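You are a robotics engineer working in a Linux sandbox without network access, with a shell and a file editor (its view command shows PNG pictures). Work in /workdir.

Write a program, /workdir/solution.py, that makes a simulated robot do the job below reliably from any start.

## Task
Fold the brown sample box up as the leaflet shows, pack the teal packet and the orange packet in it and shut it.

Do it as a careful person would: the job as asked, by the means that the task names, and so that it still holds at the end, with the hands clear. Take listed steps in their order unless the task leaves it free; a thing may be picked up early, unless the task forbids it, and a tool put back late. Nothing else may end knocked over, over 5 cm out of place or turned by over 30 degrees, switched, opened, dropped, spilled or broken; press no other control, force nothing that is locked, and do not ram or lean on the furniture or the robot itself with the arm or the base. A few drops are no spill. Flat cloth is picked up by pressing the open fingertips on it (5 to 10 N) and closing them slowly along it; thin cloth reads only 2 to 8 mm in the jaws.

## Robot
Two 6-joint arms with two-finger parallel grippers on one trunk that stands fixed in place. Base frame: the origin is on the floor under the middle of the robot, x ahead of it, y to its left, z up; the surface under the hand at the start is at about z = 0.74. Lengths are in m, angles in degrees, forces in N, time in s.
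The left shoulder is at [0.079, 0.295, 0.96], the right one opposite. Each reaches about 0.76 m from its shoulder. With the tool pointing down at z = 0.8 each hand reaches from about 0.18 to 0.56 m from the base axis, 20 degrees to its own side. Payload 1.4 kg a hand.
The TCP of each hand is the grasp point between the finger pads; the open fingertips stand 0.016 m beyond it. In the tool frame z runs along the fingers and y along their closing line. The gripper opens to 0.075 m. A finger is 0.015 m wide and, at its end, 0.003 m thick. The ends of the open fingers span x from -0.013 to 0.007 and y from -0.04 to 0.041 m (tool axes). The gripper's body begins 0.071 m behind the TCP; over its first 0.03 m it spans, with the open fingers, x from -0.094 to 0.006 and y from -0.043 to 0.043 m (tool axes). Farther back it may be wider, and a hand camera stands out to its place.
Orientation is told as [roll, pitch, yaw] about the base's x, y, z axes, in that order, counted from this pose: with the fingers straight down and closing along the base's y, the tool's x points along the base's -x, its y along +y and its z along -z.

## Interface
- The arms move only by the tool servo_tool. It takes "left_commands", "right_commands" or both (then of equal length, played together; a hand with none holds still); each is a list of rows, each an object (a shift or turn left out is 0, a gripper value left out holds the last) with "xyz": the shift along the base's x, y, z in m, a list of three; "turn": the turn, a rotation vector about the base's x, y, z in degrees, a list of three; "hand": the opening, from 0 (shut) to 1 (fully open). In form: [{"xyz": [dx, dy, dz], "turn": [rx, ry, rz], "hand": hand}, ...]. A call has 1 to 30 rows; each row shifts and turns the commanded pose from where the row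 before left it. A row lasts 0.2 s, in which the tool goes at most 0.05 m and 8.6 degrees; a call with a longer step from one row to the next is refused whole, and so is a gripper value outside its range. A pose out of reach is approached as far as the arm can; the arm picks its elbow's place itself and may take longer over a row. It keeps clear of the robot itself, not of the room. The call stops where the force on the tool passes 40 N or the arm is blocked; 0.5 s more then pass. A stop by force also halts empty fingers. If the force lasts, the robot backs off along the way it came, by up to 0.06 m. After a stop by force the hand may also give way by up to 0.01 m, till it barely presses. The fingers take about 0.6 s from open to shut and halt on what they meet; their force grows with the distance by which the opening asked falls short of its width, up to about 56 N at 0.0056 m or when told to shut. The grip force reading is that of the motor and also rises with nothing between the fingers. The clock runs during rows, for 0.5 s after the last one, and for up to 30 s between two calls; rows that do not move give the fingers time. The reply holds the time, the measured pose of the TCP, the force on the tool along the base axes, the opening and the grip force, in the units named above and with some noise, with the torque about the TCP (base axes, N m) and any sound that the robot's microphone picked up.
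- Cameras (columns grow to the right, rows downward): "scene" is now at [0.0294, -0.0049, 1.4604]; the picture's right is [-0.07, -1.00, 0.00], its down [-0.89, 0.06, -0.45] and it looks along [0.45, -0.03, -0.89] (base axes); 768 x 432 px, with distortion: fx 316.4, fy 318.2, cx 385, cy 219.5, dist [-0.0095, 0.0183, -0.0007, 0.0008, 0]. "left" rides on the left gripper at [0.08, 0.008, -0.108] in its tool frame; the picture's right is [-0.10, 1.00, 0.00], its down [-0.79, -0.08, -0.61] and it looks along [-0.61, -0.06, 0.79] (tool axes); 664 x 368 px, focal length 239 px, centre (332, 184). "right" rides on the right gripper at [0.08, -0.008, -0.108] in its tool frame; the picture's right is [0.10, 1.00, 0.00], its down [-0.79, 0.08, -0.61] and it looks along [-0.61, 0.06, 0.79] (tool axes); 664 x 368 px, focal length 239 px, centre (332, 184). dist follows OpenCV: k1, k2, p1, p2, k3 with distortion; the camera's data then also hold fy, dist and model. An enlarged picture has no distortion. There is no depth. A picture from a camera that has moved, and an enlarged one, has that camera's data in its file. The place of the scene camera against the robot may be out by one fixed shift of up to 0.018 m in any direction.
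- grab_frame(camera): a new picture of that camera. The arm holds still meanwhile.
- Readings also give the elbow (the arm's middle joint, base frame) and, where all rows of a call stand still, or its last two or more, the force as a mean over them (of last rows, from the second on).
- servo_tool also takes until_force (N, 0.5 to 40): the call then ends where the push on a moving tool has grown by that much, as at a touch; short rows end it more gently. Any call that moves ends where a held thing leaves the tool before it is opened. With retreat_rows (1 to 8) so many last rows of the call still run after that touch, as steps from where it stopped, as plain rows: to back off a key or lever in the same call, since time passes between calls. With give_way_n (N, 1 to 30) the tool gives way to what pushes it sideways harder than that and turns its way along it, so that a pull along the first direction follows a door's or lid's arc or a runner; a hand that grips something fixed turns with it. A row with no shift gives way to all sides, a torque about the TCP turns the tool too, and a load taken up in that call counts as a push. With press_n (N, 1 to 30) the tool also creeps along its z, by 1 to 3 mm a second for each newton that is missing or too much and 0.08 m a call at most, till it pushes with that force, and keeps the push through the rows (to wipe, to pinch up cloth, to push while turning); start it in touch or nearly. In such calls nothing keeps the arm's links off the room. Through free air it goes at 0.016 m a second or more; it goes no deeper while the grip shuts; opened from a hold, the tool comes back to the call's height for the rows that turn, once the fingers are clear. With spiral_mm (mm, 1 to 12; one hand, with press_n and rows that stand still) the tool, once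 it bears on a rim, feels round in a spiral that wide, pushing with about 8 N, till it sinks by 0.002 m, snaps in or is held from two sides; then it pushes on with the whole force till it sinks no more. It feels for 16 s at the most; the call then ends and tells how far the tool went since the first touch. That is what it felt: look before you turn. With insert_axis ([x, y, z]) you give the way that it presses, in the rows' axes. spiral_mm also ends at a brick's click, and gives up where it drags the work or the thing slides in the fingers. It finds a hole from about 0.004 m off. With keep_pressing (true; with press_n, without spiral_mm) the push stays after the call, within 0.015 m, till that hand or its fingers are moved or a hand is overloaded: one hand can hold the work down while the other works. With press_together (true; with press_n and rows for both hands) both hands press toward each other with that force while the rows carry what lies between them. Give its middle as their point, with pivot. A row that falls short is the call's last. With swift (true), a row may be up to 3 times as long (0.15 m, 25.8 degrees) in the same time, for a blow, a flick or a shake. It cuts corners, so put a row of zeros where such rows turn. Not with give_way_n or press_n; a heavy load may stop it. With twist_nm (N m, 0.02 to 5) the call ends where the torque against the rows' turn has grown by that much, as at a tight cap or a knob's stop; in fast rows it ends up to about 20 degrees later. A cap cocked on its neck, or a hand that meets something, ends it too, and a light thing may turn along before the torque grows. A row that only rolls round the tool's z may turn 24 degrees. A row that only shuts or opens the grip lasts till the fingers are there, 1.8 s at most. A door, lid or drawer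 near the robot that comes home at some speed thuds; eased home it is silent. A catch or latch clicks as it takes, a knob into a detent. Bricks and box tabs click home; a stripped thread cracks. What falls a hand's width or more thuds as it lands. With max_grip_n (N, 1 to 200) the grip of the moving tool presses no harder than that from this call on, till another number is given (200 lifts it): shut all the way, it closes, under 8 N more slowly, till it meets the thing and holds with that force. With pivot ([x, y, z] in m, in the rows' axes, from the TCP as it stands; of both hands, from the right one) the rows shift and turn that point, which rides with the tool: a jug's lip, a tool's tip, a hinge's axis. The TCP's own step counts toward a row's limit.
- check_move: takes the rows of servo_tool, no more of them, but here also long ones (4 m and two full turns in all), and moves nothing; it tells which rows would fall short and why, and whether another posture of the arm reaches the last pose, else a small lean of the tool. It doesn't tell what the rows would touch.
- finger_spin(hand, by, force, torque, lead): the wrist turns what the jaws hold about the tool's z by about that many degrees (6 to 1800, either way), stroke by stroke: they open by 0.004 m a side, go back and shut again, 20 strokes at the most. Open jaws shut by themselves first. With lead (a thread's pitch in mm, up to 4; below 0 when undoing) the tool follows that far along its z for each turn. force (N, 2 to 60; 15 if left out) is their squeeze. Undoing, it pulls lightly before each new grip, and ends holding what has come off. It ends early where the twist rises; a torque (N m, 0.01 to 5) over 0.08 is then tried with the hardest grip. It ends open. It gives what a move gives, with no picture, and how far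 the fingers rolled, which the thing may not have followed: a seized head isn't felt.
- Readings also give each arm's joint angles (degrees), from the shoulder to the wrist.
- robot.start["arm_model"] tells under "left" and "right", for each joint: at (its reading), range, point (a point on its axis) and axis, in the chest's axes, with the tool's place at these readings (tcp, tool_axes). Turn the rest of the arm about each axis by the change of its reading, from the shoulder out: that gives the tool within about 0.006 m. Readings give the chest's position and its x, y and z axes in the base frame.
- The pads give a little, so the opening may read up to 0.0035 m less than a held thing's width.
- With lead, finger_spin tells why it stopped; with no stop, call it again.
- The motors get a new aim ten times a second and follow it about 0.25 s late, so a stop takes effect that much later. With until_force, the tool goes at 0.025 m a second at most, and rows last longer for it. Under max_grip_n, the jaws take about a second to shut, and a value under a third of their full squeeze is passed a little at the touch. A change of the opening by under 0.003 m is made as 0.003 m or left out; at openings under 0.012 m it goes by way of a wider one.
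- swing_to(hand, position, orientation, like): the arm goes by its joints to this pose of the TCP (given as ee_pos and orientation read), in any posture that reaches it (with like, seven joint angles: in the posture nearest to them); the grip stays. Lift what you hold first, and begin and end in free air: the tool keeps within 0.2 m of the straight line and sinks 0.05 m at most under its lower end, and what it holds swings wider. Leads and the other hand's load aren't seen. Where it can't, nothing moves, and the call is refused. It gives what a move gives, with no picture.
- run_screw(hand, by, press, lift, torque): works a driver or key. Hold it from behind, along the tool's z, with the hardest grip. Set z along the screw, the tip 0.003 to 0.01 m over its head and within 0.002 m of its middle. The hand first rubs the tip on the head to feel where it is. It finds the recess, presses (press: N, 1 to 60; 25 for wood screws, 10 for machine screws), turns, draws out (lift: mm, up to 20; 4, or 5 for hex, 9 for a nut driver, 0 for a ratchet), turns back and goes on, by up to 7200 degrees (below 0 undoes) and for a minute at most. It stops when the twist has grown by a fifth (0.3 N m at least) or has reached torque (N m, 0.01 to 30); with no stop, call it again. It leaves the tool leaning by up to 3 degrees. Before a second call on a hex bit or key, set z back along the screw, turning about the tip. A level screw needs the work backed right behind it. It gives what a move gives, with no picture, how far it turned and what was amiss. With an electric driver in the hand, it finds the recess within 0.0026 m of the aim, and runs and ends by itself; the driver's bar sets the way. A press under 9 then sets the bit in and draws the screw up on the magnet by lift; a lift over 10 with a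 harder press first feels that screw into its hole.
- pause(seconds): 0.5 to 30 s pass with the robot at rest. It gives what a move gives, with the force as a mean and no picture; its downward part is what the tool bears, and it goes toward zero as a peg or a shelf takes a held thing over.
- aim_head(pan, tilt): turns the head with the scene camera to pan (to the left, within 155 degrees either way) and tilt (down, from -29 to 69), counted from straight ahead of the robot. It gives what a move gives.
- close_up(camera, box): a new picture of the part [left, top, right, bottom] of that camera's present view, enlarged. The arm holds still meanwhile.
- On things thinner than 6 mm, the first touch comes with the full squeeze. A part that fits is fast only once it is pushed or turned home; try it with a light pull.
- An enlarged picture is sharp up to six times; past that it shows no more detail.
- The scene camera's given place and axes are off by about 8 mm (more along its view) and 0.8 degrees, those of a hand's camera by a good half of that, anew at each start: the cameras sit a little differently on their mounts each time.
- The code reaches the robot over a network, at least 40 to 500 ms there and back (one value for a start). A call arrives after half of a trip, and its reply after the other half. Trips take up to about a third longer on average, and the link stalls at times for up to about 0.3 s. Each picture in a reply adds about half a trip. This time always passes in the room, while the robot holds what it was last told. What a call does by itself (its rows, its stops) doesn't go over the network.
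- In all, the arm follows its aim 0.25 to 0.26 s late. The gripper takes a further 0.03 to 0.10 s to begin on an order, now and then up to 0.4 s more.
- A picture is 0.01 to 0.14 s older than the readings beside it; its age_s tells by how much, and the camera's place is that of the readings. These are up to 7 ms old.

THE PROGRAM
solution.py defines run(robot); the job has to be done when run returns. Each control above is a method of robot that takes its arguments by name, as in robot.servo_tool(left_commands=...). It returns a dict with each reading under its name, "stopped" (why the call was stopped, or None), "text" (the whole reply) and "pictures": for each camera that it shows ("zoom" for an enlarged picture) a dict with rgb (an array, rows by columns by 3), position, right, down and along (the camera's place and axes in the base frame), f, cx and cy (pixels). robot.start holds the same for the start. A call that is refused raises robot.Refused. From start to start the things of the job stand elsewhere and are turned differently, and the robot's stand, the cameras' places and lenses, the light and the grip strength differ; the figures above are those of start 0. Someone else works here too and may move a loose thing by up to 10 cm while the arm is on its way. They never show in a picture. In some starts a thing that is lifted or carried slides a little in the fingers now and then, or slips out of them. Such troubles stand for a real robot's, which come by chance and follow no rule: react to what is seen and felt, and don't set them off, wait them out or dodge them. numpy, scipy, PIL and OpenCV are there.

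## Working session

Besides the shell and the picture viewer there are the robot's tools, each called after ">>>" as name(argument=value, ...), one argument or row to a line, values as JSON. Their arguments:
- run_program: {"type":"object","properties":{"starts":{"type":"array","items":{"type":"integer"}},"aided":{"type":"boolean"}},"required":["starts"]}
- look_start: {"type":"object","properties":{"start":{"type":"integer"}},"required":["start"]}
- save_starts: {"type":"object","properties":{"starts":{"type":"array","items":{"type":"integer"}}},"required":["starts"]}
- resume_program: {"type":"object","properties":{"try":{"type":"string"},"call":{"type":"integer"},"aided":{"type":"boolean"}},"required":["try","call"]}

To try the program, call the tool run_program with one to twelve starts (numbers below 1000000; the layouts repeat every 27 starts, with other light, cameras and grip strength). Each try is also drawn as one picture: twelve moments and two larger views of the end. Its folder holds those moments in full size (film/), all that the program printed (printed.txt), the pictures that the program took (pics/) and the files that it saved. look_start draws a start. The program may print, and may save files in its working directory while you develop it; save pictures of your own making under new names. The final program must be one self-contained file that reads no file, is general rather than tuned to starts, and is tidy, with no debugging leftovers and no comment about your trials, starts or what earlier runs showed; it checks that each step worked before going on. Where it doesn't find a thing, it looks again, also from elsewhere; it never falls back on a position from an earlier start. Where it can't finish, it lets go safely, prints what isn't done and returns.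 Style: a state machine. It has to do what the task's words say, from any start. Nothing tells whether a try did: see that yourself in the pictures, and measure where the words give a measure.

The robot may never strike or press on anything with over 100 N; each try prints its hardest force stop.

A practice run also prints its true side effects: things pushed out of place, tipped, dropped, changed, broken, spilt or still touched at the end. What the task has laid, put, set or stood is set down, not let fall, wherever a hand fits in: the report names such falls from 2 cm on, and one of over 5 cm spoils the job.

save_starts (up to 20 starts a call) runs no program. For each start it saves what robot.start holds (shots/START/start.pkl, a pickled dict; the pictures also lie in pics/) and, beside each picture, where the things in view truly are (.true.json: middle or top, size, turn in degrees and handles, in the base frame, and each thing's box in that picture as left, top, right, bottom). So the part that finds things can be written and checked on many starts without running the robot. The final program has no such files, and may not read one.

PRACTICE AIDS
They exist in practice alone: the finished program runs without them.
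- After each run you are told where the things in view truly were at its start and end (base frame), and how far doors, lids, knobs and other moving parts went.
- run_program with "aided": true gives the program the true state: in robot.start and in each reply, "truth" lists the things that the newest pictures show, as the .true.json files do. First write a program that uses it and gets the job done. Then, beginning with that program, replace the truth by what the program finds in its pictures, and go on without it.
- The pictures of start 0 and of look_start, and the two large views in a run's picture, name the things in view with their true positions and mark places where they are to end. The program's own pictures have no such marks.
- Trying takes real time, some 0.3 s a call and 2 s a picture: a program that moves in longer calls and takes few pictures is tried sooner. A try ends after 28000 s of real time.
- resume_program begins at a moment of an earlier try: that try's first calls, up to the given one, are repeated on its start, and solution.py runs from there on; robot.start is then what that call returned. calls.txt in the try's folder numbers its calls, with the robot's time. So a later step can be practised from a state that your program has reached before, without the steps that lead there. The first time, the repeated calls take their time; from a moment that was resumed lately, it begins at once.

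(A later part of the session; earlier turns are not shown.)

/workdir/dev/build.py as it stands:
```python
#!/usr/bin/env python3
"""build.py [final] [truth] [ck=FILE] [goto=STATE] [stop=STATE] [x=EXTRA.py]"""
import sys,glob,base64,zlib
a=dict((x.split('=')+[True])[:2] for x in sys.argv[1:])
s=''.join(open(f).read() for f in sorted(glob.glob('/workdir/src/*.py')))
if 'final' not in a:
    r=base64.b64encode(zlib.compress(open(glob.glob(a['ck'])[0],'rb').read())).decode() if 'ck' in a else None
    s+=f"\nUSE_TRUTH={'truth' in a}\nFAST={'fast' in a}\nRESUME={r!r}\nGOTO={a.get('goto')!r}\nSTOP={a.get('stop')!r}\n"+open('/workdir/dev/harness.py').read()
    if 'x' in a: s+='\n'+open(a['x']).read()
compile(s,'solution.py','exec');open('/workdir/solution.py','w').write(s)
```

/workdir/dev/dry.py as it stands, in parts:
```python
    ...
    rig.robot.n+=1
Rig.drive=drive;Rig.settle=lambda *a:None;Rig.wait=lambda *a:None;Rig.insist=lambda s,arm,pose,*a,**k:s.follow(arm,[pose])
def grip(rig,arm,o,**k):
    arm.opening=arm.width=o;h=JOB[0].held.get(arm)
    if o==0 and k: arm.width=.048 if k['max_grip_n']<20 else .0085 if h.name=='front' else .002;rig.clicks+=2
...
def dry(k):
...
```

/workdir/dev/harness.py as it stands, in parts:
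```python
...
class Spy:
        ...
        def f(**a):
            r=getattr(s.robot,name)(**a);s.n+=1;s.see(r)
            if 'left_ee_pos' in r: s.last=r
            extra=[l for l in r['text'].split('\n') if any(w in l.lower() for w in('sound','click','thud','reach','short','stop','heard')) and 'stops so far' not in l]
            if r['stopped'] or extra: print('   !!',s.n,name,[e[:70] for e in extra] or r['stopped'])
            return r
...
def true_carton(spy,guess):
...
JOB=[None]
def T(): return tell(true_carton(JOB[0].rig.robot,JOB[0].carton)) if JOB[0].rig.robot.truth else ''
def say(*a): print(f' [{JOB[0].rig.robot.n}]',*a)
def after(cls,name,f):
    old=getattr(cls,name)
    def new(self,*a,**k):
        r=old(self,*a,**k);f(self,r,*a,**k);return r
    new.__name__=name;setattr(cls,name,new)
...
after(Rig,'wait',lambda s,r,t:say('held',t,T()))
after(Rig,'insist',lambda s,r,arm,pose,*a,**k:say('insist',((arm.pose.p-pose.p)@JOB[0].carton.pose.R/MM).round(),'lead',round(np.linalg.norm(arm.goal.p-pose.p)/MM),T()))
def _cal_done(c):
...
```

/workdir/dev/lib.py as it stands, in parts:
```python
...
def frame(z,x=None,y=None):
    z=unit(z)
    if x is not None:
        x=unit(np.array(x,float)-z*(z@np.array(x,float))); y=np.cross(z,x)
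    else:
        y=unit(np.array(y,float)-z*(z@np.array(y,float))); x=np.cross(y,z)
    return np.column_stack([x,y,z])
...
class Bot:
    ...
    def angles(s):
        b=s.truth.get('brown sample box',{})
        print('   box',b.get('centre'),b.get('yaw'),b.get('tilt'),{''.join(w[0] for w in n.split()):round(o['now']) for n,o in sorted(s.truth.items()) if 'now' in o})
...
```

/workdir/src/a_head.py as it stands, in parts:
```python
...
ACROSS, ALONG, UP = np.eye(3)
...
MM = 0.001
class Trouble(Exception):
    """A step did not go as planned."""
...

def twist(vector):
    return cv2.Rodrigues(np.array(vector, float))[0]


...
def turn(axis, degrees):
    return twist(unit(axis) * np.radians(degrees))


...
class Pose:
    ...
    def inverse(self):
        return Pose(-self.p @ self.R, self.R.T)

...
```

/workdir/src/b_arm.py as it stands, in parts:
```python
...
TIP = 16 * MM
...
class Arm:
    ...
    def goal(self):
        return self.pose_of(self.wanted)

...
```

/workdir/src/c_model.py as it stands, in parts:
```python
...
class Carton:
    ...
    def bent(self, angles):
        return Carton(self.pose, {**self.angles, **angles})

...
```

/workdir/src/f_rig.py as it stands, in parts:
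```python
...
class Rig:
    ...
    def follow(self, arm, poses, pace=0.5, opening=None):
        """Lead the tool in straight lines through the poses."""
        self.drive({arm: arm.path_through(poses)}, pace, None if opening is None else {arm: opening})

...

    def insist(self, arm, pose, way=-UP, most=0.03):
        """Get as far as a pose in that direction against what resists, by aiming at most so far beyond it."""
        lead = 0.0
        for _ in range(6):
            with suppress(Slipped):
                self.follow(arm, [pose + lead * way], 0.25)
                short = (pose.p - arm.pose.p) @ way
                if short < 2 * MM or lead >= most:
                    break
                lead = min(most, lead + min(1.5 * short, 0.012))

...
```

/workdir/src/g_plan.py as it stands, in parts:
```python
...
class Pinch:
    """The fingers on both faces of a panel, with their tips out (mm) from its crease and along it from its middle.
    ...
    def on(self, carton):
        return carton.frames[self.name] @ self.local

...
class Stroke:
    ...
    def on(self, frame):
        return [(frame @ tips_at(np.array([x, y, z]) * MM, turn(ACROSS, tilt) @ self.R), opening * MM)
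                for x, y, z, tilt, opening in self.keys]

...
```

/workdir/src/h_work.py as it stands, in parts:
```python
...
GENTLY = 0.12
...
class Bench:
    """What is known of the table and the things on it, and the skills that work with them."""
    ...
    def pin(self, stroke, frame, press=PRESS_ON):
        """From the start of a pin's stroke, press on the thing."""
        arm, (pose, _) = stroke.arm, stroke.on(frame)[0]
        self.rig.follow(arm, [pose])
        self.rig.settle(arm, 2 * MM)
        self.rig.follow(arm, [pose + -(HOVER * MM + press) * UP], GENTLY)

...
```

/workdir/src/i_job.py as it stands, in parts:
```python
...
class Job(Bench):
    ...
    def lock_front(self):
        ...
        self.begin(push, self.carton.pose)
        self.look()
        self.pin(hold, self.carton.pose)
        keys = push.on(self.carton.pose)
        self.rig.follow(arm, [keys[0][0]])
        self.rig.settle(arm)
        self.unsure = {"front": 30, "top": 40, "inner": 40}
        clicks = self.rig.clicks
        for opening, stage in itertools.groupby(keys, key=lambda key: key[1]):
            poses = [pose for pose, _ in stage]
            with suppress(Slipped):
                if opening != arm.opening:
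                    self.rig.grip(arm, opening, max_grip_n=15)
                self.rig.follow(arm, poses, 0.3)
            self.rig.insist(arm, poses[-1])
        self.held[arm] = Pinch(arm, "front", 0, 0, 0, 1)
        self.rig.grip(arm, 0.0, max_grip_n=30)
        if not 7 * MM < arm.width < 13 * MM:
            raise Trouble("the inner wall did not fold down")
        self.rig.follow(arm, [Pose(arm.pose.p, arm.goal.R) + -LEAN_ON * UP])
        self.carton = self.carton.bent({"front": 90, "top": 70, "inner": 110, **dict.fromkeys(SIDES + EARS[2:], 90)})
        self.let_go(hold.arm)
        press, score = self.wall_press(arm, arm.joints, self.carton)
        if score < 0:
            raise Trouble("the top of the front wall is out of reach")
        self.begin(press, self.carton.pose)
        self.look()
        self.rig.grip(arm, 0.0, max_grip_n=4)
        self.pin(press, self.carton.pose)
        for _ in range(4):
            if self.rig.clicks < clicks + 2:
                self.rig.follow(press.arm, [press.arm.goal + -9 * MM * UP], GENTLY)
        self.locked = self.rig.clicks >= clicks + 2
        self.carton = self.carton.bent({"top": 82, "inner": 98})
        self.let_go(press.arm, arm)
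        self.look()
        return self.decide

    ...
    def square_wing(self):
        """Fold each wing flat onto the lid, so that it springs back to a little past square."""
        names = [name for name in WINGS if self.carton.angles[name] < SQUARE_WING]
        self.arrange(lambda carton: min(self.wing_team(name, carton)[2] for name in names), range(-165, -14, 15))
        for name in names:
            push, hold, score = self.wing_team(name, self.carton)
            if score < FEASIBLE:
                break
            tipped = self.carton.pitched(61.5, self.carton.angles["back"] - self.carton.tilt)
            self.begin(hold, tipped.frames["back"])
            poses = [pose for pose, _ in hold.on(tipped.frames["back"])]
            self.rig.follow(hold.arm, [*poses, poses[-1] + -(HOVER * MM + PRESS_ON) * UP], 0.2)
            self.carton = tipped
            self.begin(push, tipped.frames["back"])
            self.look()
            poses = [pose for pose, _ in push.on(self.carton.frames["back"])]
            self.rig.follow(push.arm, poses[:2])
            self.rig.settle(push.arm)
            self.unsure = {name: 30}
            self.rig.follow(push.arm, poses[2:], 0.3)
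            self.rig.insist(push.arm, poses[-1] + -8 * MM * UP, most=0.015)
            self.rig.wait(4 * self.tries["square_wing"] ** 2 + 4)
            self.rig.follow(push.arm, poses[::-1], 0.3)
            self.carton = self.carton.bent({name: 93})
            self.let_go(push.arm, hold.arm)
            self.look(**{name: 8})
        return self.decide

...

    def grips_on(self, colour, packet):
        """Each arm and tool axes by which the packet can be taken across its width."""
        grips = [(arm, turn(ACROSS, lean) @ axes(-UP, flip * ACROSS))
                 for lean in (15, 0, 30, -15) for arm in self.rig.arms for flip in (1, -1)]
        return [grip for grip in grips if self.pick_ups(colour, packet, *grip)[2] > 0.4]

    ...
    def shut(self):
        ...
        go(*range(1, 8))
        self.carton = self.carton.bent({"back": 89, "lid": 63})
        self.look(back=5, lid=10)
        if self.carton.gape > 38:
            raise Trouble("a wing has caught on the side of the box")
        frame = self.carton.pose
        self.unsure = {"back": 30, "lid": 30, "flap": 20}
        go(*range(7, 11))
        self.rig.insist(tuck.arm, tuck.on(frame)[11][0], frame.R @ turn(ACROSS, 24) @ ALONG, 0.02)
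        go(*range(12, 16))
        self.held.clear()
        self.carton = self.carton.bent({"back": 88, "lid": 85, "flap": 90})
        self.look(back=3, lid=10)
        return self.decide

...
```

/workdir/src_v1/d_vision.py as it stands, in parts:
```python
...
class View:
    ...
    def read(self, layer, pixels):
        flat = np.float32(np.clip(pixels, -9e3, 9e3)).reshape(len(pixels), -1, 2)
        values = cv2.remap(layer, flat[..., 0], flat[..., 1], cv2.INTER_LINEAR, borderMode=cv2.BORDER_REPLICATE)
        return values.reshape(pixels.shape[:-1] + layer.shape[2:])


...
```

>>> resume_program(
  try="065_start5",
  call=289,
  aided=true,
)

```text
start 5: the program ran to its end; ended at 771 s after 32 calls; force stops 0; side effects: sample box roll is still touched; sample box lid is still touched; sample box inner is still touched; picture: runs/068_start5/film.png
truly, at the start (base frame, m): brown sample box middle [0.483, -0.129, 0.741], turned -102.0 degrees; teal packet middle [0.351, 0.112, 0.749], turned 103.0 degrees; brown sample box inside top [0.484, -0.13, 0.743], turned -102.0 degrees; orange packet middle [0.535, 0.099, 0.749], turned 63.0 degrees; brown sample box inner wall middle [0.346, -0.099, 0.741], turned to 0.0 degrees (shut 90.0, open 0.0); brown sample box wall top middle [0.372, -0.105, 0.741], turned to -0.0 degrees (shut 90.0, open 0.0); brown sample box front wall middle [0.399, -0.111, 0.741], turned to -0.0 degrees (shut 90.0, open 0.0); brown sample box right front ear middle [0.377, -0.204, 0.741], turned to -0.0 degrees (shut 90.0, open 0.0); brown sample box left front ear middle [0.418, -0.017, 0.741], turned to -0.0 degrees (shut 90.0, open 0.0); brown sample box right side middle [0.462, -0.223, 0.741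], turned to -0.0 degrees (shut 90.0, open 0.0); brown sample box left side middle [0.503, -0.036, 0.741], turned to -0.0 degrees (shut 90.0, open 0.0); spool of white cord middle [0.5, 0.21, 0.763], turned 180.0 degrees; brown sample box back wall middle [0.567, -0.148, 0.741], turned to -0.0 degrees (shut 90.0, open 0.0); brown sample box right back ear middle [0.546, -0.241, 0.741], turned to 0.0 degrees (shut 90.0, open 0.0); brown sample box left back ear middle [0.586, -0.054, 0.741], turned to 0.0 degrees (shut 90.0, open 0.0); brown sample box lid middle [0.645, -0.165, 0.741], turned to -0.0 degrees (shut 90.0, open 0.0)
truly, at the end (base frame, m): brown sample box middle [0.417, -0.162, 0.741], turned 150.0 degrees; teal packet middle [0.351, 0.112, 0.749], turned 103.0 degrees; brown sample box inside top [0.416, -0.164, 0.743], turned 150.0 degrees; brown sample box inner wall middle [0.44, -0.123, 0.817], turned to 8.2 degrees (shut 90.0, open 0.0); brown sample box lid middle [0.332, -0.306, 0.741], turned to 0.0 degrees (shut 90.0, open 0.0); brown sample box right lid wing middle [0.258, -0.265, 0.742], turned to 1.3 degrees (shut 90.0, open 0.0); brown sample box back wall middle [0.373, -0.236, 0.741], turned to -0.0 degrees (shut 90.0, open 0.0); brown sample box right front ear middle [0.392, -0.102, 0.768], turned to 128.6 degrees (shut 90.0, open 0.0); brown sample box right back ear middle [0.346, -0.188, 0.769], turned to 90.6 degrees (shut 90.0, open 0.0); brown sample box left front ear middle [0.482, -0.151, 0.769], turned to 120.9 degrees (shut 90.0, open 0.0); brown sample box right side middle [0.352, -0.125, 0.765], turned to 82.4 degrees (shut 90.0, open 0.0); brown sample box lid flap middle [0.294, -0.371, 0.742], turned to 0.7 degrees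 (shut 90.0, open 0.0); brown sample box left back ear middle [0.43, -0.236, 0.769], turned to 93.1 degrees (shut 90.0, open 0.0); brown sample box left lid wing middle [0.404, -0.351, 0.742], turned to 0.4 degrees (shut 90.0, open 0.0); brown sample box left side middle [0.482, -0.201, 0.765], turned to 80.9 degrees (shut 90.0, open 0.0); spool of white cord middle [0.5, 0.21, 0.763], turned 180.0 degrees
truly, parts that move: brown sample box inner wall turns from 90 (shut) to 0 (open) degrees: 0 at the start, 0 to 8.6 on the way, 8.2 at the end; brown sample box wall top turns from 90 (shut) to 0 (open) degrees: -0 at the start, -0 to 13.9 on the way, 13.9 at the end; brown sample box front wall turns from 90 (shut) to 0 (open) degrees: -0 at the start, -0 to 93.8 on the way, 93.8 at the end; brown sample box right front ear turns from 90 (shut) to 0 (open) degrees: -0 at the start, -0 to 128.6 on the way, 128.6 at the end; brown sample box left front ear turns from 90 (shut) to 0 (open) degrees: -0 at the start, -0 to 120.9 on the way, 120.9 at the end; brown sample box right side turns from 90 (shut) to 0 (open) degrees: -0 at the start, -0 to 84.5 on the way, 82.4 at the end; brown sample box left side turns from 90 (shut) to 0 (open) degrees: -0 at the start, -0 to 85 on the way, 80.9 at the end; brown sample box back wall turns from 90 (shut) to 0 (open) degrees: -0 at the start, -0.1 to 2.4 on the way, -0 at the end
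 carry to [ 0.42  -0.158] 150
 [289] pinch right side+ (23, 0, 0, -1)
 [291] look d=0mm (422,-159) yaw -166.6 s+=84 fe+=88 be+=91 s-=85 fe-=92 be-=93 f=49
 [294] grip 0.0 {'max_grip_n': 200} 0.0021 (420,-160) yaw -166.7 s+=84 fe+=88 be+=91 s-=85 fe-=92 be-=93 f=49
 [296] grip 0.034 {} 0.0342 (417,-162) yaw 149.4 s+=84 fe+=88 be+=91 s-=85 fe-=92 be-=93 f=49
 [297] look d=6mm (417,-162) yaw 149.4 s+=84 fe+=88 be+=91 s-=85 fe-=92 be-=93 f=49
 [299] begin right [ 40. 135.  14.   0.   0.] [ 0.  0. -1.] [ 0.71 -0.71  0.  ]
 [300] begin left [  22. -181.   70.    0.   46.] [-0.5   0.   -0.87] [ 0.87  0.   -0.5 ]
 [300] look d=0mm (417,-162) yaw 149.4 s+=84 fe+=88 be+=91 s-=85 fe-=92 be-=93 f=49
 [308] [  22. -180.   70.] (417,-162) yaw 149.4 s+=84 fe+=88 be+=91 s-=85 fe-=92 be-=93 f=49 [-1.  0.  1.]
 [309] [  23. -180.   30.] (417,-162) yaw 149.4 s+=84 fe+=88 be+=91 s-=85 fe-=92 be-=93 f=49 [-4.  1.  3.]
 [310] [  28. -168.   46.] (417,-162) yaw 149.4 s+=84 fe+=88 be+=91 s-=85 fe-=92 be-=93 f=49 [ 5. -1. -2.]
 [311] [  27. -152.   61.] (417,-162) yaw 149.4 s+=84 fe+=88 be+=91 s-=85 fe-=92 be-=93 f=58 [-5. -0. -3.]
 [312] [  27. -132.   71.] (417,-162) yaw 149.4 s+=84 fe+=88 be+=91 s-=85 fe-=92 be-=93 f=69 t=2 [ 7. -4. -2.]
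 [313] [  26. -112.   74.] (417,-162) yaw 149.4 tilt 2 s+=84 fe+=88 be+=91 s-=85 fe-=92 be-=93 f=79 t=3 i=2 b=2 [ 7. -3.  0.]
 [314] [ 27. -88.  75.] (417,-162) yaw 149.4 tilt 2 s+=84 fe+=90 be+=91 s-=85 fe-=92 be-=93 f=90 t=4 i=4 b=2 [14. -6. -0.]
 [315] [ 27. -82.  75.] (417,-162) yaw 149.4 tilt 2 s+=84 fe+=91 be+=91 s-=85 fe-=92 be-=93 f=91 t=8 i=6 b=2 [14. -7. -0.]
 [316] [ 27. -79.  75.] (417,-162) yaw 149.4 s+=84 fe+=92 be+=91 s-=85 fe-=93 be-=93 f=91 t=10 i=8 [ 7. -5.  3.]
 [317] [ 25. -78.  73.] (417,-162) yaw 149.4 s+=83 fe+=99 be+=91 s-=85 fe-=102 be-=93 f=91 t=11 i=8 [11. -8.  3.]
 [318] [ 23. -79.  70.] (417,-162) yaw 149.4 s+=83 fe+=103 be+=91 s-=85 fe-=107 be-=93 f=92 t=12 i=8 [ 7. -7.  4.]
 [319] [ 21. -79.  66.] (417,-162) yaw 149.5 s+=83 fe+=106 be+=91 s-=85 fe-=112 be-=93 f=92 t=13 i=9 [ 2. -6.  9.]
 [320] [ 18. -80.  61.] (417,-162) yaw 149.5 s+=83 fe+=119 be+=91 s-=85 fe-=118 be-=93 f=93 t=14 i=8 [ 2. -4. 10.]
 [321] [ 16. -80.  57.] (417,-162) yaw 149.5 s+=82 fe+=128 be+=91 s-=85 fe-=121 be-=93 f=94 t=14 i=8 [10. -6. 14.]
FAIL Trouble('enough') ['lock_front:1725', 'follow:2162']
     l err [19.1 21.7 30. ] [ 3.5 -3.4  2.8] w 0.0453 F [-5.2, 10.4, 14.1]
     r err [ 2.  -0.1 10.3] [ 0.2 -0.1  0. ] w 0.0 F [-4.6, -2.5, 15.0]
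```

```bash
cd /workdir; python3 - <<'E'
s=open('src/f_rig.py').read()
a=s.index("    def insist");b=s.index("    def grip")
s=s[:a]+'''    def insist(self, arm, poses, ways=np.eye(3), most=0.03, within=2.5 * MM):
        """Get through the poses against what resists in these directions, aiming at most so far beyond them."""
        lead, ways = np.zeros(3), np.array(ways)
        for pose in poses:
            for _ in range(4):
                with suppress(Slipped):
                    self.follow(arm, [pose + lead], 0.3)
                short, before = ways @ (pose.p - arm.pose.p) @ ways, lead
                lead = capped(lead + capped(1.2 * short, 0.012), most)
                if np.linalg.norm(short) < within or np.linalg.norm(lead - before) < 2 * MM:
                    break

'''+s[b:]
open('src/f_rig.py','w').write(s)
s=open('src/a_head.py').read()
s=s.replace('''def twist(vector):''','''def capped(v, most):
    return v * min(1.0, most / (np.linalg.norm(v) + 1e-9))


def twist(vector):''')
open('src/a_head.py','w').write(s)
s=open('src/i_job.py').read()
a=s.index("        for opening, stage in itertools.groupby");b=s.index('        self.held[arm] = Pinch(arm, "front"')
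s=s[:a]+'''        self.rig.insist(arm, [pose for pose, _ in keys[1:-2]], most=0.045, within=6 * MM)
        for pose, opening in keys[-2:]:
            with suppress(Slipped):
                self.rig.grip(arm, opening, max_grip_n=15)
            self.rig.insist(arm, [pose], [UP])
'''+s[b:]
s=s.replace("self.rig.insist(push.arm, poses[-1] + -8 * MM * UP, most=0.015)","self.rig.insist(push.arm, [poses[-1] + -8 * MM * UP], [UP], 0.015)")
s=s.replace("self.rig.insist(tuck.arm, tuck.on(frame)[11][0], frame.R @ turn(ACROSS, 24) @ ALONG, 0.02)","self.rig.insist(tuck.arm, [tuck.on(frame)[11][0]], [frame.R @ turn(ACROSS, 24) @ ALONG], 0.02)")
open('src/i_job.py','w').write(s)
s=open('dev/harness.py').read()
s=s.replace("lambda s,r,arm,pose,*a,**k:say('insist',((arm.pose.p-pose.p)@JOB[0].carton.pose.R/MM).round(),'lead',round(np.linalg.norm(arm.goal.p-pose.p)/MM),T())","lambda s,r,arm,p,*a,**k:say('insist',((arm.pose.p-p[-1].p)@JOB[0].carton.pose.R/MM).round(),'lead',round(np.linalg.norm(arm.goal.p-p[-1].p)/MM),T())")
open('dev/harness.py','w').write(s)
s=open('dev/dry.py').read()
s=s.replace("s.follow(arm,[pose])","s.follow(arm,pose)")
open('dev/dry.py','w').write(s)
E
cat > dev/x.py <<'E'
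after(Rig,'grip',lambda s,r,arm,o,**k:say('grip',round(o,3),k,arm.width,T()))
after(Bench,'begin',lambda s,r,st,f:say('begin',st.arm.name,np.round(st.keys[0]),st.R[:,2].round(2),st.R[:,0].round(2)))
def tr(rig,r,arm,poses,pace=.5,opening=None):
    if pace==.3 and JOB[0].carton.angles['top']<20 and rig.robot.n%2:
        c=true_carton(rig.robot,JOB[0].carton);f=lambda p:(c.pose.inverse()(p([0,0,TIP]))/MM).round()
        say(f(arm.pose),f(arm.goal)[1:],[round(c.angles[n]) for n in ('side+','front ear+','front','top','inner')])
after(Rig,'follow',tr)
E
python3 dev/build.py truth fast 'ck=runs/065_start5/ck_0289*' stop=raise_back x=dev/x.py
```

```text
(no output)
```

>>> resume_program(
  try="065_start5",
  call=289,
  aided=true,
)

```text
start 5: the program ran to its end; ended at 844 s after 78 calls; force stops 0; side effects: none; picture: runs/069_start5/film.png
truly, at the start (base frame, m): brown sample box middle [0.483, -0.129, 0.741], turned -102.0 degrees; teal packet middle [0.351, 0.112, 0.749], turned 103.0 degrees; brown sample box inside top [0.484, -0.13, 0.743], turned -102.0 degrees; orange packet middle [0.535, 0.099, 0.749], turned 63.0 degrees; brown sample box inner wall middle [0.346, -0.099, 0.741], turned to 0.0 degrees (shut 90.0, open 0.0); brown sample box wall top middle [0.372, -0.105, 0.741], turned to -0.0 degrees (shut 90.0, open 0.0); brown sample box front wall middle [0.399, -0.111, 0.741], turned to -0.0 degrees (shut 90.0, open 0.0); brown sample box right front ear middle [0.377, -0.204, 0.741], turned to -0.0 degrees (shut 90.0, open 0.0); brown sample box left front ear middle [0.418, -0.017, 0.741], turned to -0.0 degrees (shut 90.0, open 0.0); brown sample box right side middle [0.462, -0.223, 0.741], turned to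 -0.0 degrees (shut 90.0, open 0.0); brown sample box left side middle [0.503, -0.036, 0.741], turned to -0.0 degrees (shut 90.0, open 0.0); spool of white cord middle [0.5, 0.21, 0.763], turned 180.0 degrees; brown sample box back wall middle [0.567, -0.148, 0.741], turned to -0.0 degrees (shut 90.0, open 0.0); brown sample box right back ear middle [0.546, -0.241, 0.741], turned to 0.0 degrees (shut 90.0, open 0.0); brown sample box left back ear middle [0.586, -0.054, 0.741], turned to 0.0 degrees (shut 90.0, open 0.0); brown sample box lid middle [0.645, -0.165, 0.741], turned to -0.0 degrees (shut 90.0, open 0.0)
truly, at the end (base frame, m): brown sample box middle [0.332, -0.117, 0.742], turned 89.0 degrees; teal packet middle [0.351, 0.112, 0.749], turned 103.0 degrees; brown sample box inside top [0.33, -0.117, 0.743], turned 89.0 degrees; brown sample box right side middle [0.334, -0.044, 0.766], turned to 85.8 degrees (shut 90.0, open 0.0); brown sample box right back ear middle [0.275, -0.069, 0.768], turned to 89.8 degrees (shut 90.0, open 0.0); brown sample box inner wall middle [0.401, -0.118, 0.795], turned to 70.1 degrees (shut 90.0, open 0.0); brown sample box front wall middle [0.409, -0.119, 0.761], turned to 52.1 degrees (shut 90.0, open 0.0); brown sample box back wall middle [0.246, -0.115, 0.741], turned to -1.2 degrees (shut 90.0, open 0.0); brown sample box left front ear middle [0.39, -0.162, 0.768], turned to 88.5 degrees (shut 90.0, open 0.0); brown sample box left back ear middle [0.274, -0.162, 0.768], turned to 92.2 degrees (shut 90.0, open 0.0); brown sample box left side middle [0.331, -0.19, 0.766], turned to 85.5 degrees (shut 90.0, open 0.0); brown sample box right lid wing middle [0.165, -0.029, 0.739], turned to 1.2 degrees (shut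 90.0, open 0.0); brown sample box lid middle [0.166, -0.114, 0.739], turned to -1.1 degrees (shut 90.0, open 0.0); brown sample box left lid wing middle [0.161, -0.198, 0.739], turned to 0.4 degrees (shut 90.0, open 0.0); spool of white cord middle [0.5, 0.21, 0.763], turned 180.0 degrees
truly, parts that move: brown sample box inner wall turns from 90 (shut) to 0 (open) degrees: 0 at the start, 0 to 117.7 on the way, 70.1 at the end; brown sample box wall top turns from 90 (shut) to 0 (open) degrees: -0 at the start, -0 to 65.3 on the way, 35.6 at the end; brown sample box front wall turns from 90 (shut) to 0 (open) degrees: -0 at the start, -0 to 91.7 on the way, 52.1 at the end; brown sample box right front ear turns from 90 (shut) to 0 (open) degrees: -0 at the start, -0 to 103.9 on the way, 88.3 at the end; brown sample box left front ear turns from 90 (shut) to 0 (open) degrees: -0 at the start, -0 to 107.4 on the way, 88.5 at the end; brown sample box right side turns from 90 (shut) to 0 (open) degrees: -0 at the start, -0 to 88.1 on the way, 85.8 at the end; brown sample box left side turns from 90 (shut) to 0 (open) degrees: -0 at the start, -0 to 88.1 on the way, 85.5 at the end; brown sample box back wall turns from 90 (shut) to 0 (open) degrees: -0 at the start, -1.2 to 2.3 on the way, -1.2 at the end
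yaw 149.5 s+=84 fe+=88 be+=91 s-=85 fe-=92 be-=93 f=49
 [302] begin right [ 40. 135.  14.   0.   0.] [ 0.  0. -1.] [ 0.71 -0.71  0.  ]
 [303] begin left [  22. -181.   70.    0.   46.] [-0.5   0.   -0.87] [ 0.87  0.   -0.5 ]
 [303] look d=0mm (417,-162) yaw 149.5 s+=84 fe+=88 be+=91 s-=85 fe-=92 be-=93 f=49
 [311] [  21. -180.   33.] [-181.   30.] [84, 88, 49, 1, 0]
 [313] [  22. -151.   65.] [-149.   68.] [84, 88, 57, 1, 0]
 [315] [  22. -105.   82.] [-101.   82.] [84, 88, 81, 3, 3]
 [317] [ 22. -78.  83.] [-62.  80.] [84, 92, 91, 10, 7]
 [319] [ 23. -64.  76.] [-38.  72.] [83, 104, 92, 31, 12]
 [321] [ 20. -49.  60.] [-29.  55.] [84, 104, 92, 63, 17]
 [323] [ 20. -48.  54.] [-31.  35.] [84, 103, 92, 58, 35]
 [325] [ 17. -46.  49.] [-35.   8.] [85, 102, 91, 51, 50]
 [327] [ 21. -41.  25.] [-48.  -1.] [87, 94, 91, 64, 64]
 [329] [ 24. -45.  19.] [-60.   6.] [86, 89, 87, 65, 66]
 [331] [ 24. -46.  19.] [-66.  17.] [86, 89, 86, 62, 67]
 [331] insist [ 6.  2. -1.] lead 19 (416,-158) yaw 150.5 tilt 2 s+=86 fe+=89 be+=91 s-=86 fe-=89 be-=93 f=86 t=62 i=67 l=3
   !! 332 servo_tool ['stopped in row 1 (left hand): the held thing left the tool; the comman']
 [334] insist [ 6. -4.  2.] lead 0 (416,-158) yaw 150.2 s+=87 fe+=93 be+=90 s-=87 fe-=93 be-=93 f=91 t=61 i=82
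   !! 335 servo_tool ['stopped in row 2 (left hand): the held thing left the tool; the comman']
 [337] [ 25. -49.  23.] [-44.  14.] [87, 92, 91, 60, 93]
 [339] [ 19. -49.  13.] [-44.  -1.] [87, 92, 91, 61, 98]
 [339] insist [-0. -5. -1.] lead 15 (417,-159) yaw 150.1 be+=90 be-=93
 [340] grip 0.0 {'max_grip_n': 30} 0.009 (417,-159) yaw 149.8 be+=90 be-=93
 [343] begin right [-56 -58  63   0   0] [ 0.5  -0.5  -0.71] [ 0.    0.82 -0.57]
 [343] look d=1mm (416,-162) yaw 149.3 be+=90 be-=93
 [344] grip 0.0 {'max_grip_n': 4} 0.0084 (416,-162) yaw 149.3 be+=90 be-=93
 [354] grip 0.034 {} 0.0339 (419,-154) yaw 148.5 be+=90 be-=93
 [355] look d=37mm (401,-143) yaw 149.2 tilt 11 be+=90 be-=93
=== 355 t=820 lay_flat
 [355] pinch left side+ (23, 0, -30, 1)
 [357] look d=78mm (332,-117) yaw 88.9 s+=86 fe+=88 be+=90 s-=86 fe-=88 be-=92 f=52 t=36 i=70
 [367] grip 0.0 {'max_grip_n': 200} 0.0 (332,-117) yaw 88.9 s+=86 fe+=88 be+=90 s-=86 fe-=88 be-=92 f=52 t=36 i=70
FAIL Trouble('the left fingers did not close on the side+') ['lay_flat:1572', 'grasp:1352', 'take:2088', 'take:1343']
     l err [ 0.1  0.3 -1.6] [0.1 0.1 0. ] w 0.0 F [3.3, -4.8, -1.4]
     r err [-1.9  0.  -0.4] [-0.9 -0.9 -0.3] w 0.075 F [2.5, -1.8, 1.2]
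```

```bash
cd /workdir; cat > dev/x.py <<'E'
after(Bench,'begin',lambda s,r,st,f:say('begin',st.arm.name,np.round(st.keys[0]),st.R[:,2].round(2),st.R[:,0].round(2)))
def tr(rig,r,arm,poses,pace=.5,opening=None):
    if JOB[0].carton.angles['inner']>100:
        c=true_carton(rig.robot,JOB[0].carton);f=lambda p:(c.pose.inverse()(p([0,0,TIP]))/MM).round()
        say(arm.name,f(arm.pose),f(arm.goal),[round(c.angles[n]) for n in ('front','top','inner')],np.round(np.array(rig.robot.last[arm.name+'_contact_force'])@c.pose.R),round(c.tilt))
        if pace==GENTLY:
            for cam in('left','right'): cv2.imwrite(f'p{rig.robot.n}{cam}.png',rig.robot.robot.grab_frame(camera=cam)['pictures'][cam]['rgb'][...,::-1])
after(Rig,'follow',tr)
_lg=Bench.let_go
def lg(s,*a):
    if len(a)==2: raise Trouble('enough')
    _lg(s,*a)
Bench.let_go=lg
E
python3 dev/build.py truth fast 'ck=runs/065_start5/ck_0289*' stop=raise_back x=dev/x.py
```

```text
(no output)
```

>>> resume_program(
  try="065_start5",
  call=289,
  aided=true,
)

```text
start 5: the program ran to its end; ended at 817 s after 72 calls; force stops 0; side effects: sample box front is still touched; sample box roll is still touched; sample box inner is still touched; picture: runs/070_start5/film.png
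truly, at the start (base frame, m): brown sample box middle [0.483, -0.129, 0.741], turned -102.0 degrees; teal packet middle [0.351, 0.112, 0.749], turned 103.0 degrees; brown sample box inside top [0.484, -0.13, 0.743], turned -102.0 degrees; orange packet middle [0.535, 0.099, 0.749], turned 63.0 degrees; brown sample box inner wall middle [0.346, -0.099, 0.741], turned to 0.0 degrees (shut 90.0, open 0.0); brown sample box wall top middle [0.372, -0.105, 0.741], turned to -0.0 degrees (shut 90.0, open 0.0); brown sample box front wall middle [0.399, -0.111, 0.741], turned to -0.0 degrees (shut 90.0, open 0.0); brown sample box right front ear middle [0.377, -0.204, 0.741], turned to -0.0 degrees (shut 90.0, open 0.0); brown sample box left front ear middle [0.418, -0.017, 0.741], turned to -0.0 degrees (shut 90.0, open 0.0); brown sample box right side middle [0.462, -0.223, 0.741], turned to -0.0 degrees (shut 90.0, open 0.0); brown sample box left side middle [0.503, -0.036, 0.741], turned to -0.0 degrees (shut 90.0, open 0.0); spool of white cord middle [0.5, 0.21, 0.763], turned 180.0 degrees; brown sample box back wall middle [0.567, -0.148, 0.741], turned to -0.0 degrees (shut 90.0, open 0.0); brown sample box right back ear middle [0.546, -0.241, 0.741], turned to 0.0 degrees (shut 90.0, open 0.0); brown sample box left back ear middle [0.586, -0.054, 0.741], turned to 0.0 degrees (shut 90.0, open 0.0); brown sample box lid middle [0.645, -0.165, 0.741], turned to -0.0 degrees (shut 90.0, open 0.0)
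truly, at the end (base frame, m): brown sample box middle [0.416, -0.158, 0.742], turned 151.0 degrees; teal packet middle [0.351, 0.112, 0.749], turned 103.0 degrees; brown sample box inside top [0.415, -0.16, 0.743], turned 151.0 degrees; orange packet middle [0.535, 0.099, 0.749], turned 63.0 degrees; brown sample box right front ear middle [0.407, -0.086, 0.766], turned to 89.6 degrees (shut 90.0, open 0.0); brown sample box front wall middle [0.446, -0.104, 0.766], turned to 89.9 degrees (shut 90.0, open 0.0); brown sample box inner wall middle [0.443, -0.11, 0.768], turned to 108.1 degrees (shut 90.0, open 0.0); brown sample box wall top middle [0.445, -0.107, 0.791], turned to 72.1 degrees (shut 90.0, open 0.0); brown sample box left side middle [0.479, -0.194, 0.766], turned to 88.4 degrees (shut 90.0, open 0.0); brown sample box right side middle [0.353, -0.123, 0.766], turned to 88.4 degrees (shut 90.0, open 0.0); brown sample box left back ear middle [0.428, -0.23, 0.766], turned to 93.0 degrees (shut 90.0, open 0.0); brown sample box right back ear middle [0.348, -0.186, 0.766], turned to 90.5 degrees (shut 90.0, open 0.0); brown sample box back wall middle [0.374, -0.233, 0.742], turned to -0.3 degrees (shut 90.0, open 0.0); brown sample box left lid wing middle [0.407, -0.347, 0.742], turned to 0.4 degrees (shut 90.0, open 0.0); brown sample box lid middle [0.334, -0.303, 0.742], turned to -0.0 degrees (shut 90.0, open 0.0); brown sample box right lid wing middle [0.259, -0.264, 0.742], turned to 1.3 degrees (shut 90.0, open 0.0)
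truly, parts that move: brown sample box inner wall turns from 90 (shut) to 0 (open) degrees: 0 at the start, 0 to 109.7 on the way, 108.1 at the end; brown sample box wall top turns from 90 (shut) to 0 (open) degrees: -0 at the start, -0 to 96.7 on the way, 72.1 at the end; brown sample box front wall turns from 90 (shut) to 0 (open) degrees: -0 at the start, -0 to 91.8 on the way, 89.9 at the end; brown sample box right front ear turns from 90 (shut) to 0 (open) degrees: -0 at the start, -0 to 103.4 on the way, 89.6 at the end; brown sample box left front ear turns from 90 (shut) to 0 (open) degrees: -0 at the start, -0 to 108.7 on the way, 89.6 at the end; brown sample box right side turns from 90 (shut) to 0 (open) degrees: -0 at the start, -0 to 90.3 on the way, 88.4 at the end; brown sample box left side turns from 90 (shut) to 0 (open) degrees: -0 at the start, -0 to 88.4 on the way, 88.4 at the end; brown sample box back wall turns from 90 (shut) to 0 (open) degrees: -0 at the start, -0.4 to 2.5 on the way, -0.3 at the end
 [289] carry to [ 0.42  -0.158] 150
 [289] pinch right side+ (23, 0, 0, -1)
 [291] look d=0mm (422,-159) yaw -166.6 s+=84 fe+=88 be+=91 s-=85 fe-=92 be-=93 f=49
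 [299] look d=5mm (418,-162) yaw 149.8 s+=83 fe+=88 be+=91 s-=85 fe-=92 be-=93 f=49
 [301] begin right [ 40. 135.  14.   0.   0.] [ 0.  0. -1.] [ 0.71 -0.71  0.  ]
 [302] begin left [  22. -181.   70.    0.   46.] [-0.5   0.   -0.87] [ 0.87  0.   -0.5 ]
 [302] look d=0mm (418,-162) yaw 149.8 s+=83 fe+=88 be+=91 s-=85 fe-=92 be-=93 f=49
 [333] insist [ 17.   3. -14.] lead 14 (415,-156) yaw 152.0 tilt 1 s+=90 fe+=90 be+=90 s-=86 fe-=90 be-=93 f=87 t=91 i=41
 [336] insist [15. -5. -2.] lead 12 (415,-156) yaw 151.9 tilt 4 s+=90 fe+=90 be+=90 s-=86 fe-=90 be-=93 f=88 t=94 i=57 b=2 l=2
   !! 337 servo_tool ['stopped in row 2 (left hand): the held thing left the tool; the comman']
 [339] insist [14. -6. -1.] lead 0 (416,-157) yaw 151.3 tilt 2 s+=90 fe+=90 be+=90 s-=86 fe-=90 be-=93 f=89 t=95 i=65 b=2
 [342] right [ 38. 135.  42.] [ 39. 135.  43.] [90, 71, 109] [-3.  1. -5.] 0
 [343] begin right [-56 -58  63   0   0] [ 0.5  -0.5  -0.71] [ 0.    0.82 -0.57]
 [343] look d=3mm (417,-159) yaw 150.6 be+=90 be-=93
 [345] right [-57. -59.  65.] [-56. -58.  63.] [90, 71, 109] [0. 1. 0.] 0
 [347] right [-57. -61.  48.] [-57. -58.  37.] [90, 72, 109] [2. 3. 5.] 0
 [348] right [-58. -61.  47.] [-57. -58.  28.] [90, 72, 109] [0. 2. 7.] 0
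 [349] right [-58. -61.  47.] [-57. -58.  19.] [90, 72, 108] [0. 3. 9.] 0
 [350] right [-58. -61.  47.] [-57. -58.  10.] [90, 72, 108] [ 1.  5. 12.] 0
 [351] right [-58. -61.  46.] [-57. -58.   1.] [90, 72, 108] [ 1.  5. 14.] 0
FAIL Trouble('enough') ['lock_front:1749', 'lg:2166']
     l err [1.1 0.8 5.8] [-0.  -0.2  0.7] w 0.0087 F [3.1, -3.5, -1.0]
     r err [ 1.7  1.9 44.3] [ 2.7  0.9 -1.6] w 0.0 F [-3.8, -3.7, 14.1]
```

```bash
cd /workdir; python3 - <<'E'
s=open('src/i_job.py').read()
a=s.index("        self.rig.grip(arm, 0.0, max_grip_n=4)");b=s.index('        self.carton = self.carton.bent({"top": 82')
s=s[:a]+'''        self.pin(press, self.carton.pose)
        for _ in range(5):
            self.rig.follow(press.arm, [press.arm.goal + -10 * MM * UP], GENTLY)
            self.rig.grip(arm, 13 * MM)
            self.locked = self.rig.clicks >= clicks + 2
            if self.locked:
                break
            self.rig.grip(arm, 0.0, max_grip_n=12)
'''+s[b:]
open('src/i_job.py','w').write(s)
E
cat > dev/x.py <<'E'
def tr(rig,r,arm,*a,**k):
    if JOB[0].carton.angles['inner']>100:
        c=true_carton(rig.robot,JOB[0].carton);f=lambda p:(c.pose.inverse()(p([0,0,TIP]))/MM).round()
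        say(arm.name,f(arm.pose),f(arm.goal),[round(c.angles[n]) for n in ('front','top','inner')],np.round(np.array(rig.robot.last[arm.name+'_contact_force'])@c.pose.R),round(c.tilt),arm.width,rig.robot.last[arm.name+'_grip_force'])
after(Rig,'follow',tr);after(Rig,'grip',tr)
E
python3 dev/build.py truth fast 'ck=runs/065_start5/ck_0289*' stop=raise_back x=dev/x.py
```

```text
(no output)
```

>>> resume_program(
  try="065_start5",
  call=289,
  aided=true,
)

```text
start 5: the program ran to its end; ended at 811 s after 58 calls; force stops 0; side effects: none; picture: runs/071_start5/film.png
truly, at the start (base frame, m): brown sample box middle [0.483, -0.129, 0.741], turned -102.0 degrees; teal packet middle [0.351, 0.112, 0.749], turned 103.0 degrees; brown sample box inside top [0.484, -0.13, 0.743], turned -102.0 degrees; orange packet middle [0.535, 0.099, 0.749], turned 63.0 degrees; brown sample box inner wall middle [0.346, -0.099, 0.741], turned to 0.0 degrees (shut 90.0, open 0.0); brown sample box wall top middle [0.372, -0.105, 0.741], turned to -0.0 degrees (shut 90.0, open 0.0); brown sample box front wall middle [0.399, -0.111, 0.741], turned to -0.0 degrees (shut 90.0, open 0.0); brown sample box right front ear middle [0.377, -0.204, 0.741], turned to -0.0 degrees (shut 90.0, open 0.0); brown sample box left front ear middle [0.418, -0.017, 0.741], turned to -0.0 degrees (shut 90.0, open 0.0); brown sample box right side middle [0.462, -0.223, 0.741], turned to -0.0 degrees (shut 90.0, open 0.0); brown sample box left side middle [0.503, -0.036, 0.741], turned to -0.0 degrees (shut 90.0, open 0.0); spool of white cord middle [0.5, 0.21, 0.763], turned 180.0 degrees; brown sample box back wall middle [0.567, -0.148, 0.741], turned to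 -0.0 degrees (shut 90.0, open 0.0); brown sample box right back ear middle [0.546, -0.241, 0.741], turned to 0.0 degrees (shut 90.0, open 0.0); brown sample box left back ear middle [0.586, -0.054, 0.741], turned to 0.0 degrees (shut 90.0, open 0.0); brown sample box lid middle [0.645, -0.165, 0.741], turned to -0.0 degrees (shut 90.0, open 0.0)
truly, at the end (base frame, m): brown sample box middle [0.42, -0.167, 0.742], turned 149.0 degrees; teal packet middle [0.351, 0.112, 0.749], turned 103.0 degrees; brown sample box inside top [0.419, -0.168, 0.743], turned 149.0 degrees; orange packet middle [0.535, 0.099, 0.749], turned 63.0 degrees; brown sample box wall top middle [0.45, -0.117, 0.79], turned to 80.9 degrees (shut 90.0, open 0.0); brown sample box inner wall middle [0.448, -0.12, 0.767], turned to 98.2 degrees (shut 90.0, open 0.0); brown sample box front wall middle [0.452, -0.114, 0.766], turned to 89.5 degrees (shut 90.0, open 0.0); brown sample box right side middle [0.358, -0.13, 0.766], turned to 89.0 degrees (shut 90.0, open 0.0); brown sample box left side middle [0.481, -0.204, 0.766], turned to 88.8 degrees (shut 90.0, open 0.0); brown sample box left back ear middle [0.429, -0.239, 0.766], turned to 93.1 degrees (shut 90.0, open 0.0); brown sample box right back ear middle [0.351, -0.193, 0.766], turned to 90.5 degrees (shut 90.0, open 0.0); brown sample box back wall middle [0.375, -0.24, 0.742], turned to -0.3 degrees (shut 90.0, open 0.0); brown sample box left lid wing middle [0.404, -0.355, 0.742], turned to 0.4 degrees (shut 90.0, open 0.0); brown sample box lid middle [0.333, -0.309, 0.742], turned to -0.0 degrees (shut 90.0, open 0.0); brown sample box right lid wing middle [0.26, -0.268, 0.742], turned to 1.3 degrees (shut 90.0, open 0.0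); brown sample box lid flap middle [0.294, -0.374, 0.742], turned to 0.7 degrees (shut 90.0, open 0.0)
truly, parts that move: brown sample box inner wall turns from 90 (shut) to 0 (open) degrees: 0 at the start, 0 to 110.1 on the way, 98.2 at the end; brown sample box wall top turns from 90 (shut) to 0 (open) degrees: -0 at the start, -0 to 97.5 on the way, 80.9 at the end; brown sample box front wall turns from 90 (shut) to 0 (open) degrees: -0 at the start, -0 to 91.8 on the way, 89.5 at the end; brown sample box right front ear turns from 90 (shut) to 0 (open) degrees: -0 at the start, -0 to 103.8 on the way, 89.6 at the end; brown sample box left front ear turns from 90 (shut) to 0 (open) degrees: -0 at the start, -0 to 108.5 on the way, 89.6 at the end; brown sample box right side turns from 90 (shut) to 0 (open) degrees: -0 at the start, -0 to 90.1 on the way, 89 at the end; brown sample box left side turns from 90 (shut) to 0 (open) degrees: -0 at the start, -0 to 91.4 on the way, 88.8 at the end; brown sample box back wall turns from 90 (shut) to 0 (open) degrees: -0 at the start, -0.3 to 1.1 on the way, -0.3 at the end
 [289] carry to [ 0.42  -0.158] 150
 [289] pinch right side+ (23, 0, 0, -1)
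 [291] look d=0mm (422,-159) yaw -166.6 s+=84 fe+=88 be+=91 s-=85 fe-=92 be-=93 f=49
 [299] look d=5mm (418,-162) yaw 149.5 s+=84 fe+=88 be+=91 s-=85 fe-=92 be-=93 f=49
 [302] look d=0mm (418,-162) yaw 149.5 s+=84 fe+=88 be+=91 s-=85 fe-=92 be-=93 f=49
 [327] insist [ 3. -1. -2.] lead 45 (418,-163) yaw 149.3 s+=90 fe+=90 be+=91 s-=91 fe-=92 be-=93 f=88 t=96 i=31
   !! 329 servo_tool ['stopped in row 3 (left hand): the held thing left the tool; the comman']
 [330] insist [ 2. -2.  2.] lead 4 (420,-164) yaw 148.8 s+=90 fe+=90 be+=91 s-=91 fe-=90 be-=93 f=88 t=97 i=42
   !! 332 servo_tool ['stopped in row 3 (left hand): the held thing left the tool; the comman']
 [334] insist [-2. -3.  0.] lead 11 (420,-165) yaw 148.5 s+=90 fe+=90 be+=91 s-=91 fe-=90 be-=93 f=89 t=97 i=59
 [337] right [ 38. 131.  45.] [ 42. 134.  43.] [90, 70, 110] [ 0.  1. -5.] 0 0.0 38.1
 [338] look d=6mm (420,-167) yaw 148.6 be+=90 be-=93
 [339] right [-57. -60.  66.] [-56. -58.  63.] [90, 70, 110] [ 6.  3. -1.] 0 0.0 37.5
 [342] right [-56. -59.  46.] [-56. -58.  37.] [90, 70, 110] [6. 5. 7.] 0 0.0 38.0
 [343] right [-56. -59.  46.] [-56. -58.  27.] [90, 70, 110] [1. 2. 9.] 0 0.0 37.9
   !! 344 servo_tool ['heard: click, click']
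 [344] left [ 23. -58.  14.] [ 25. -59.   5.] [90, 81, 98] [-4.  1.  0.] 0 0.0126 0.1
 [347] look d=0mm (420,-167) yaw 148.7 be+=90 be-=93
=== 347 t=811 raise_back
```

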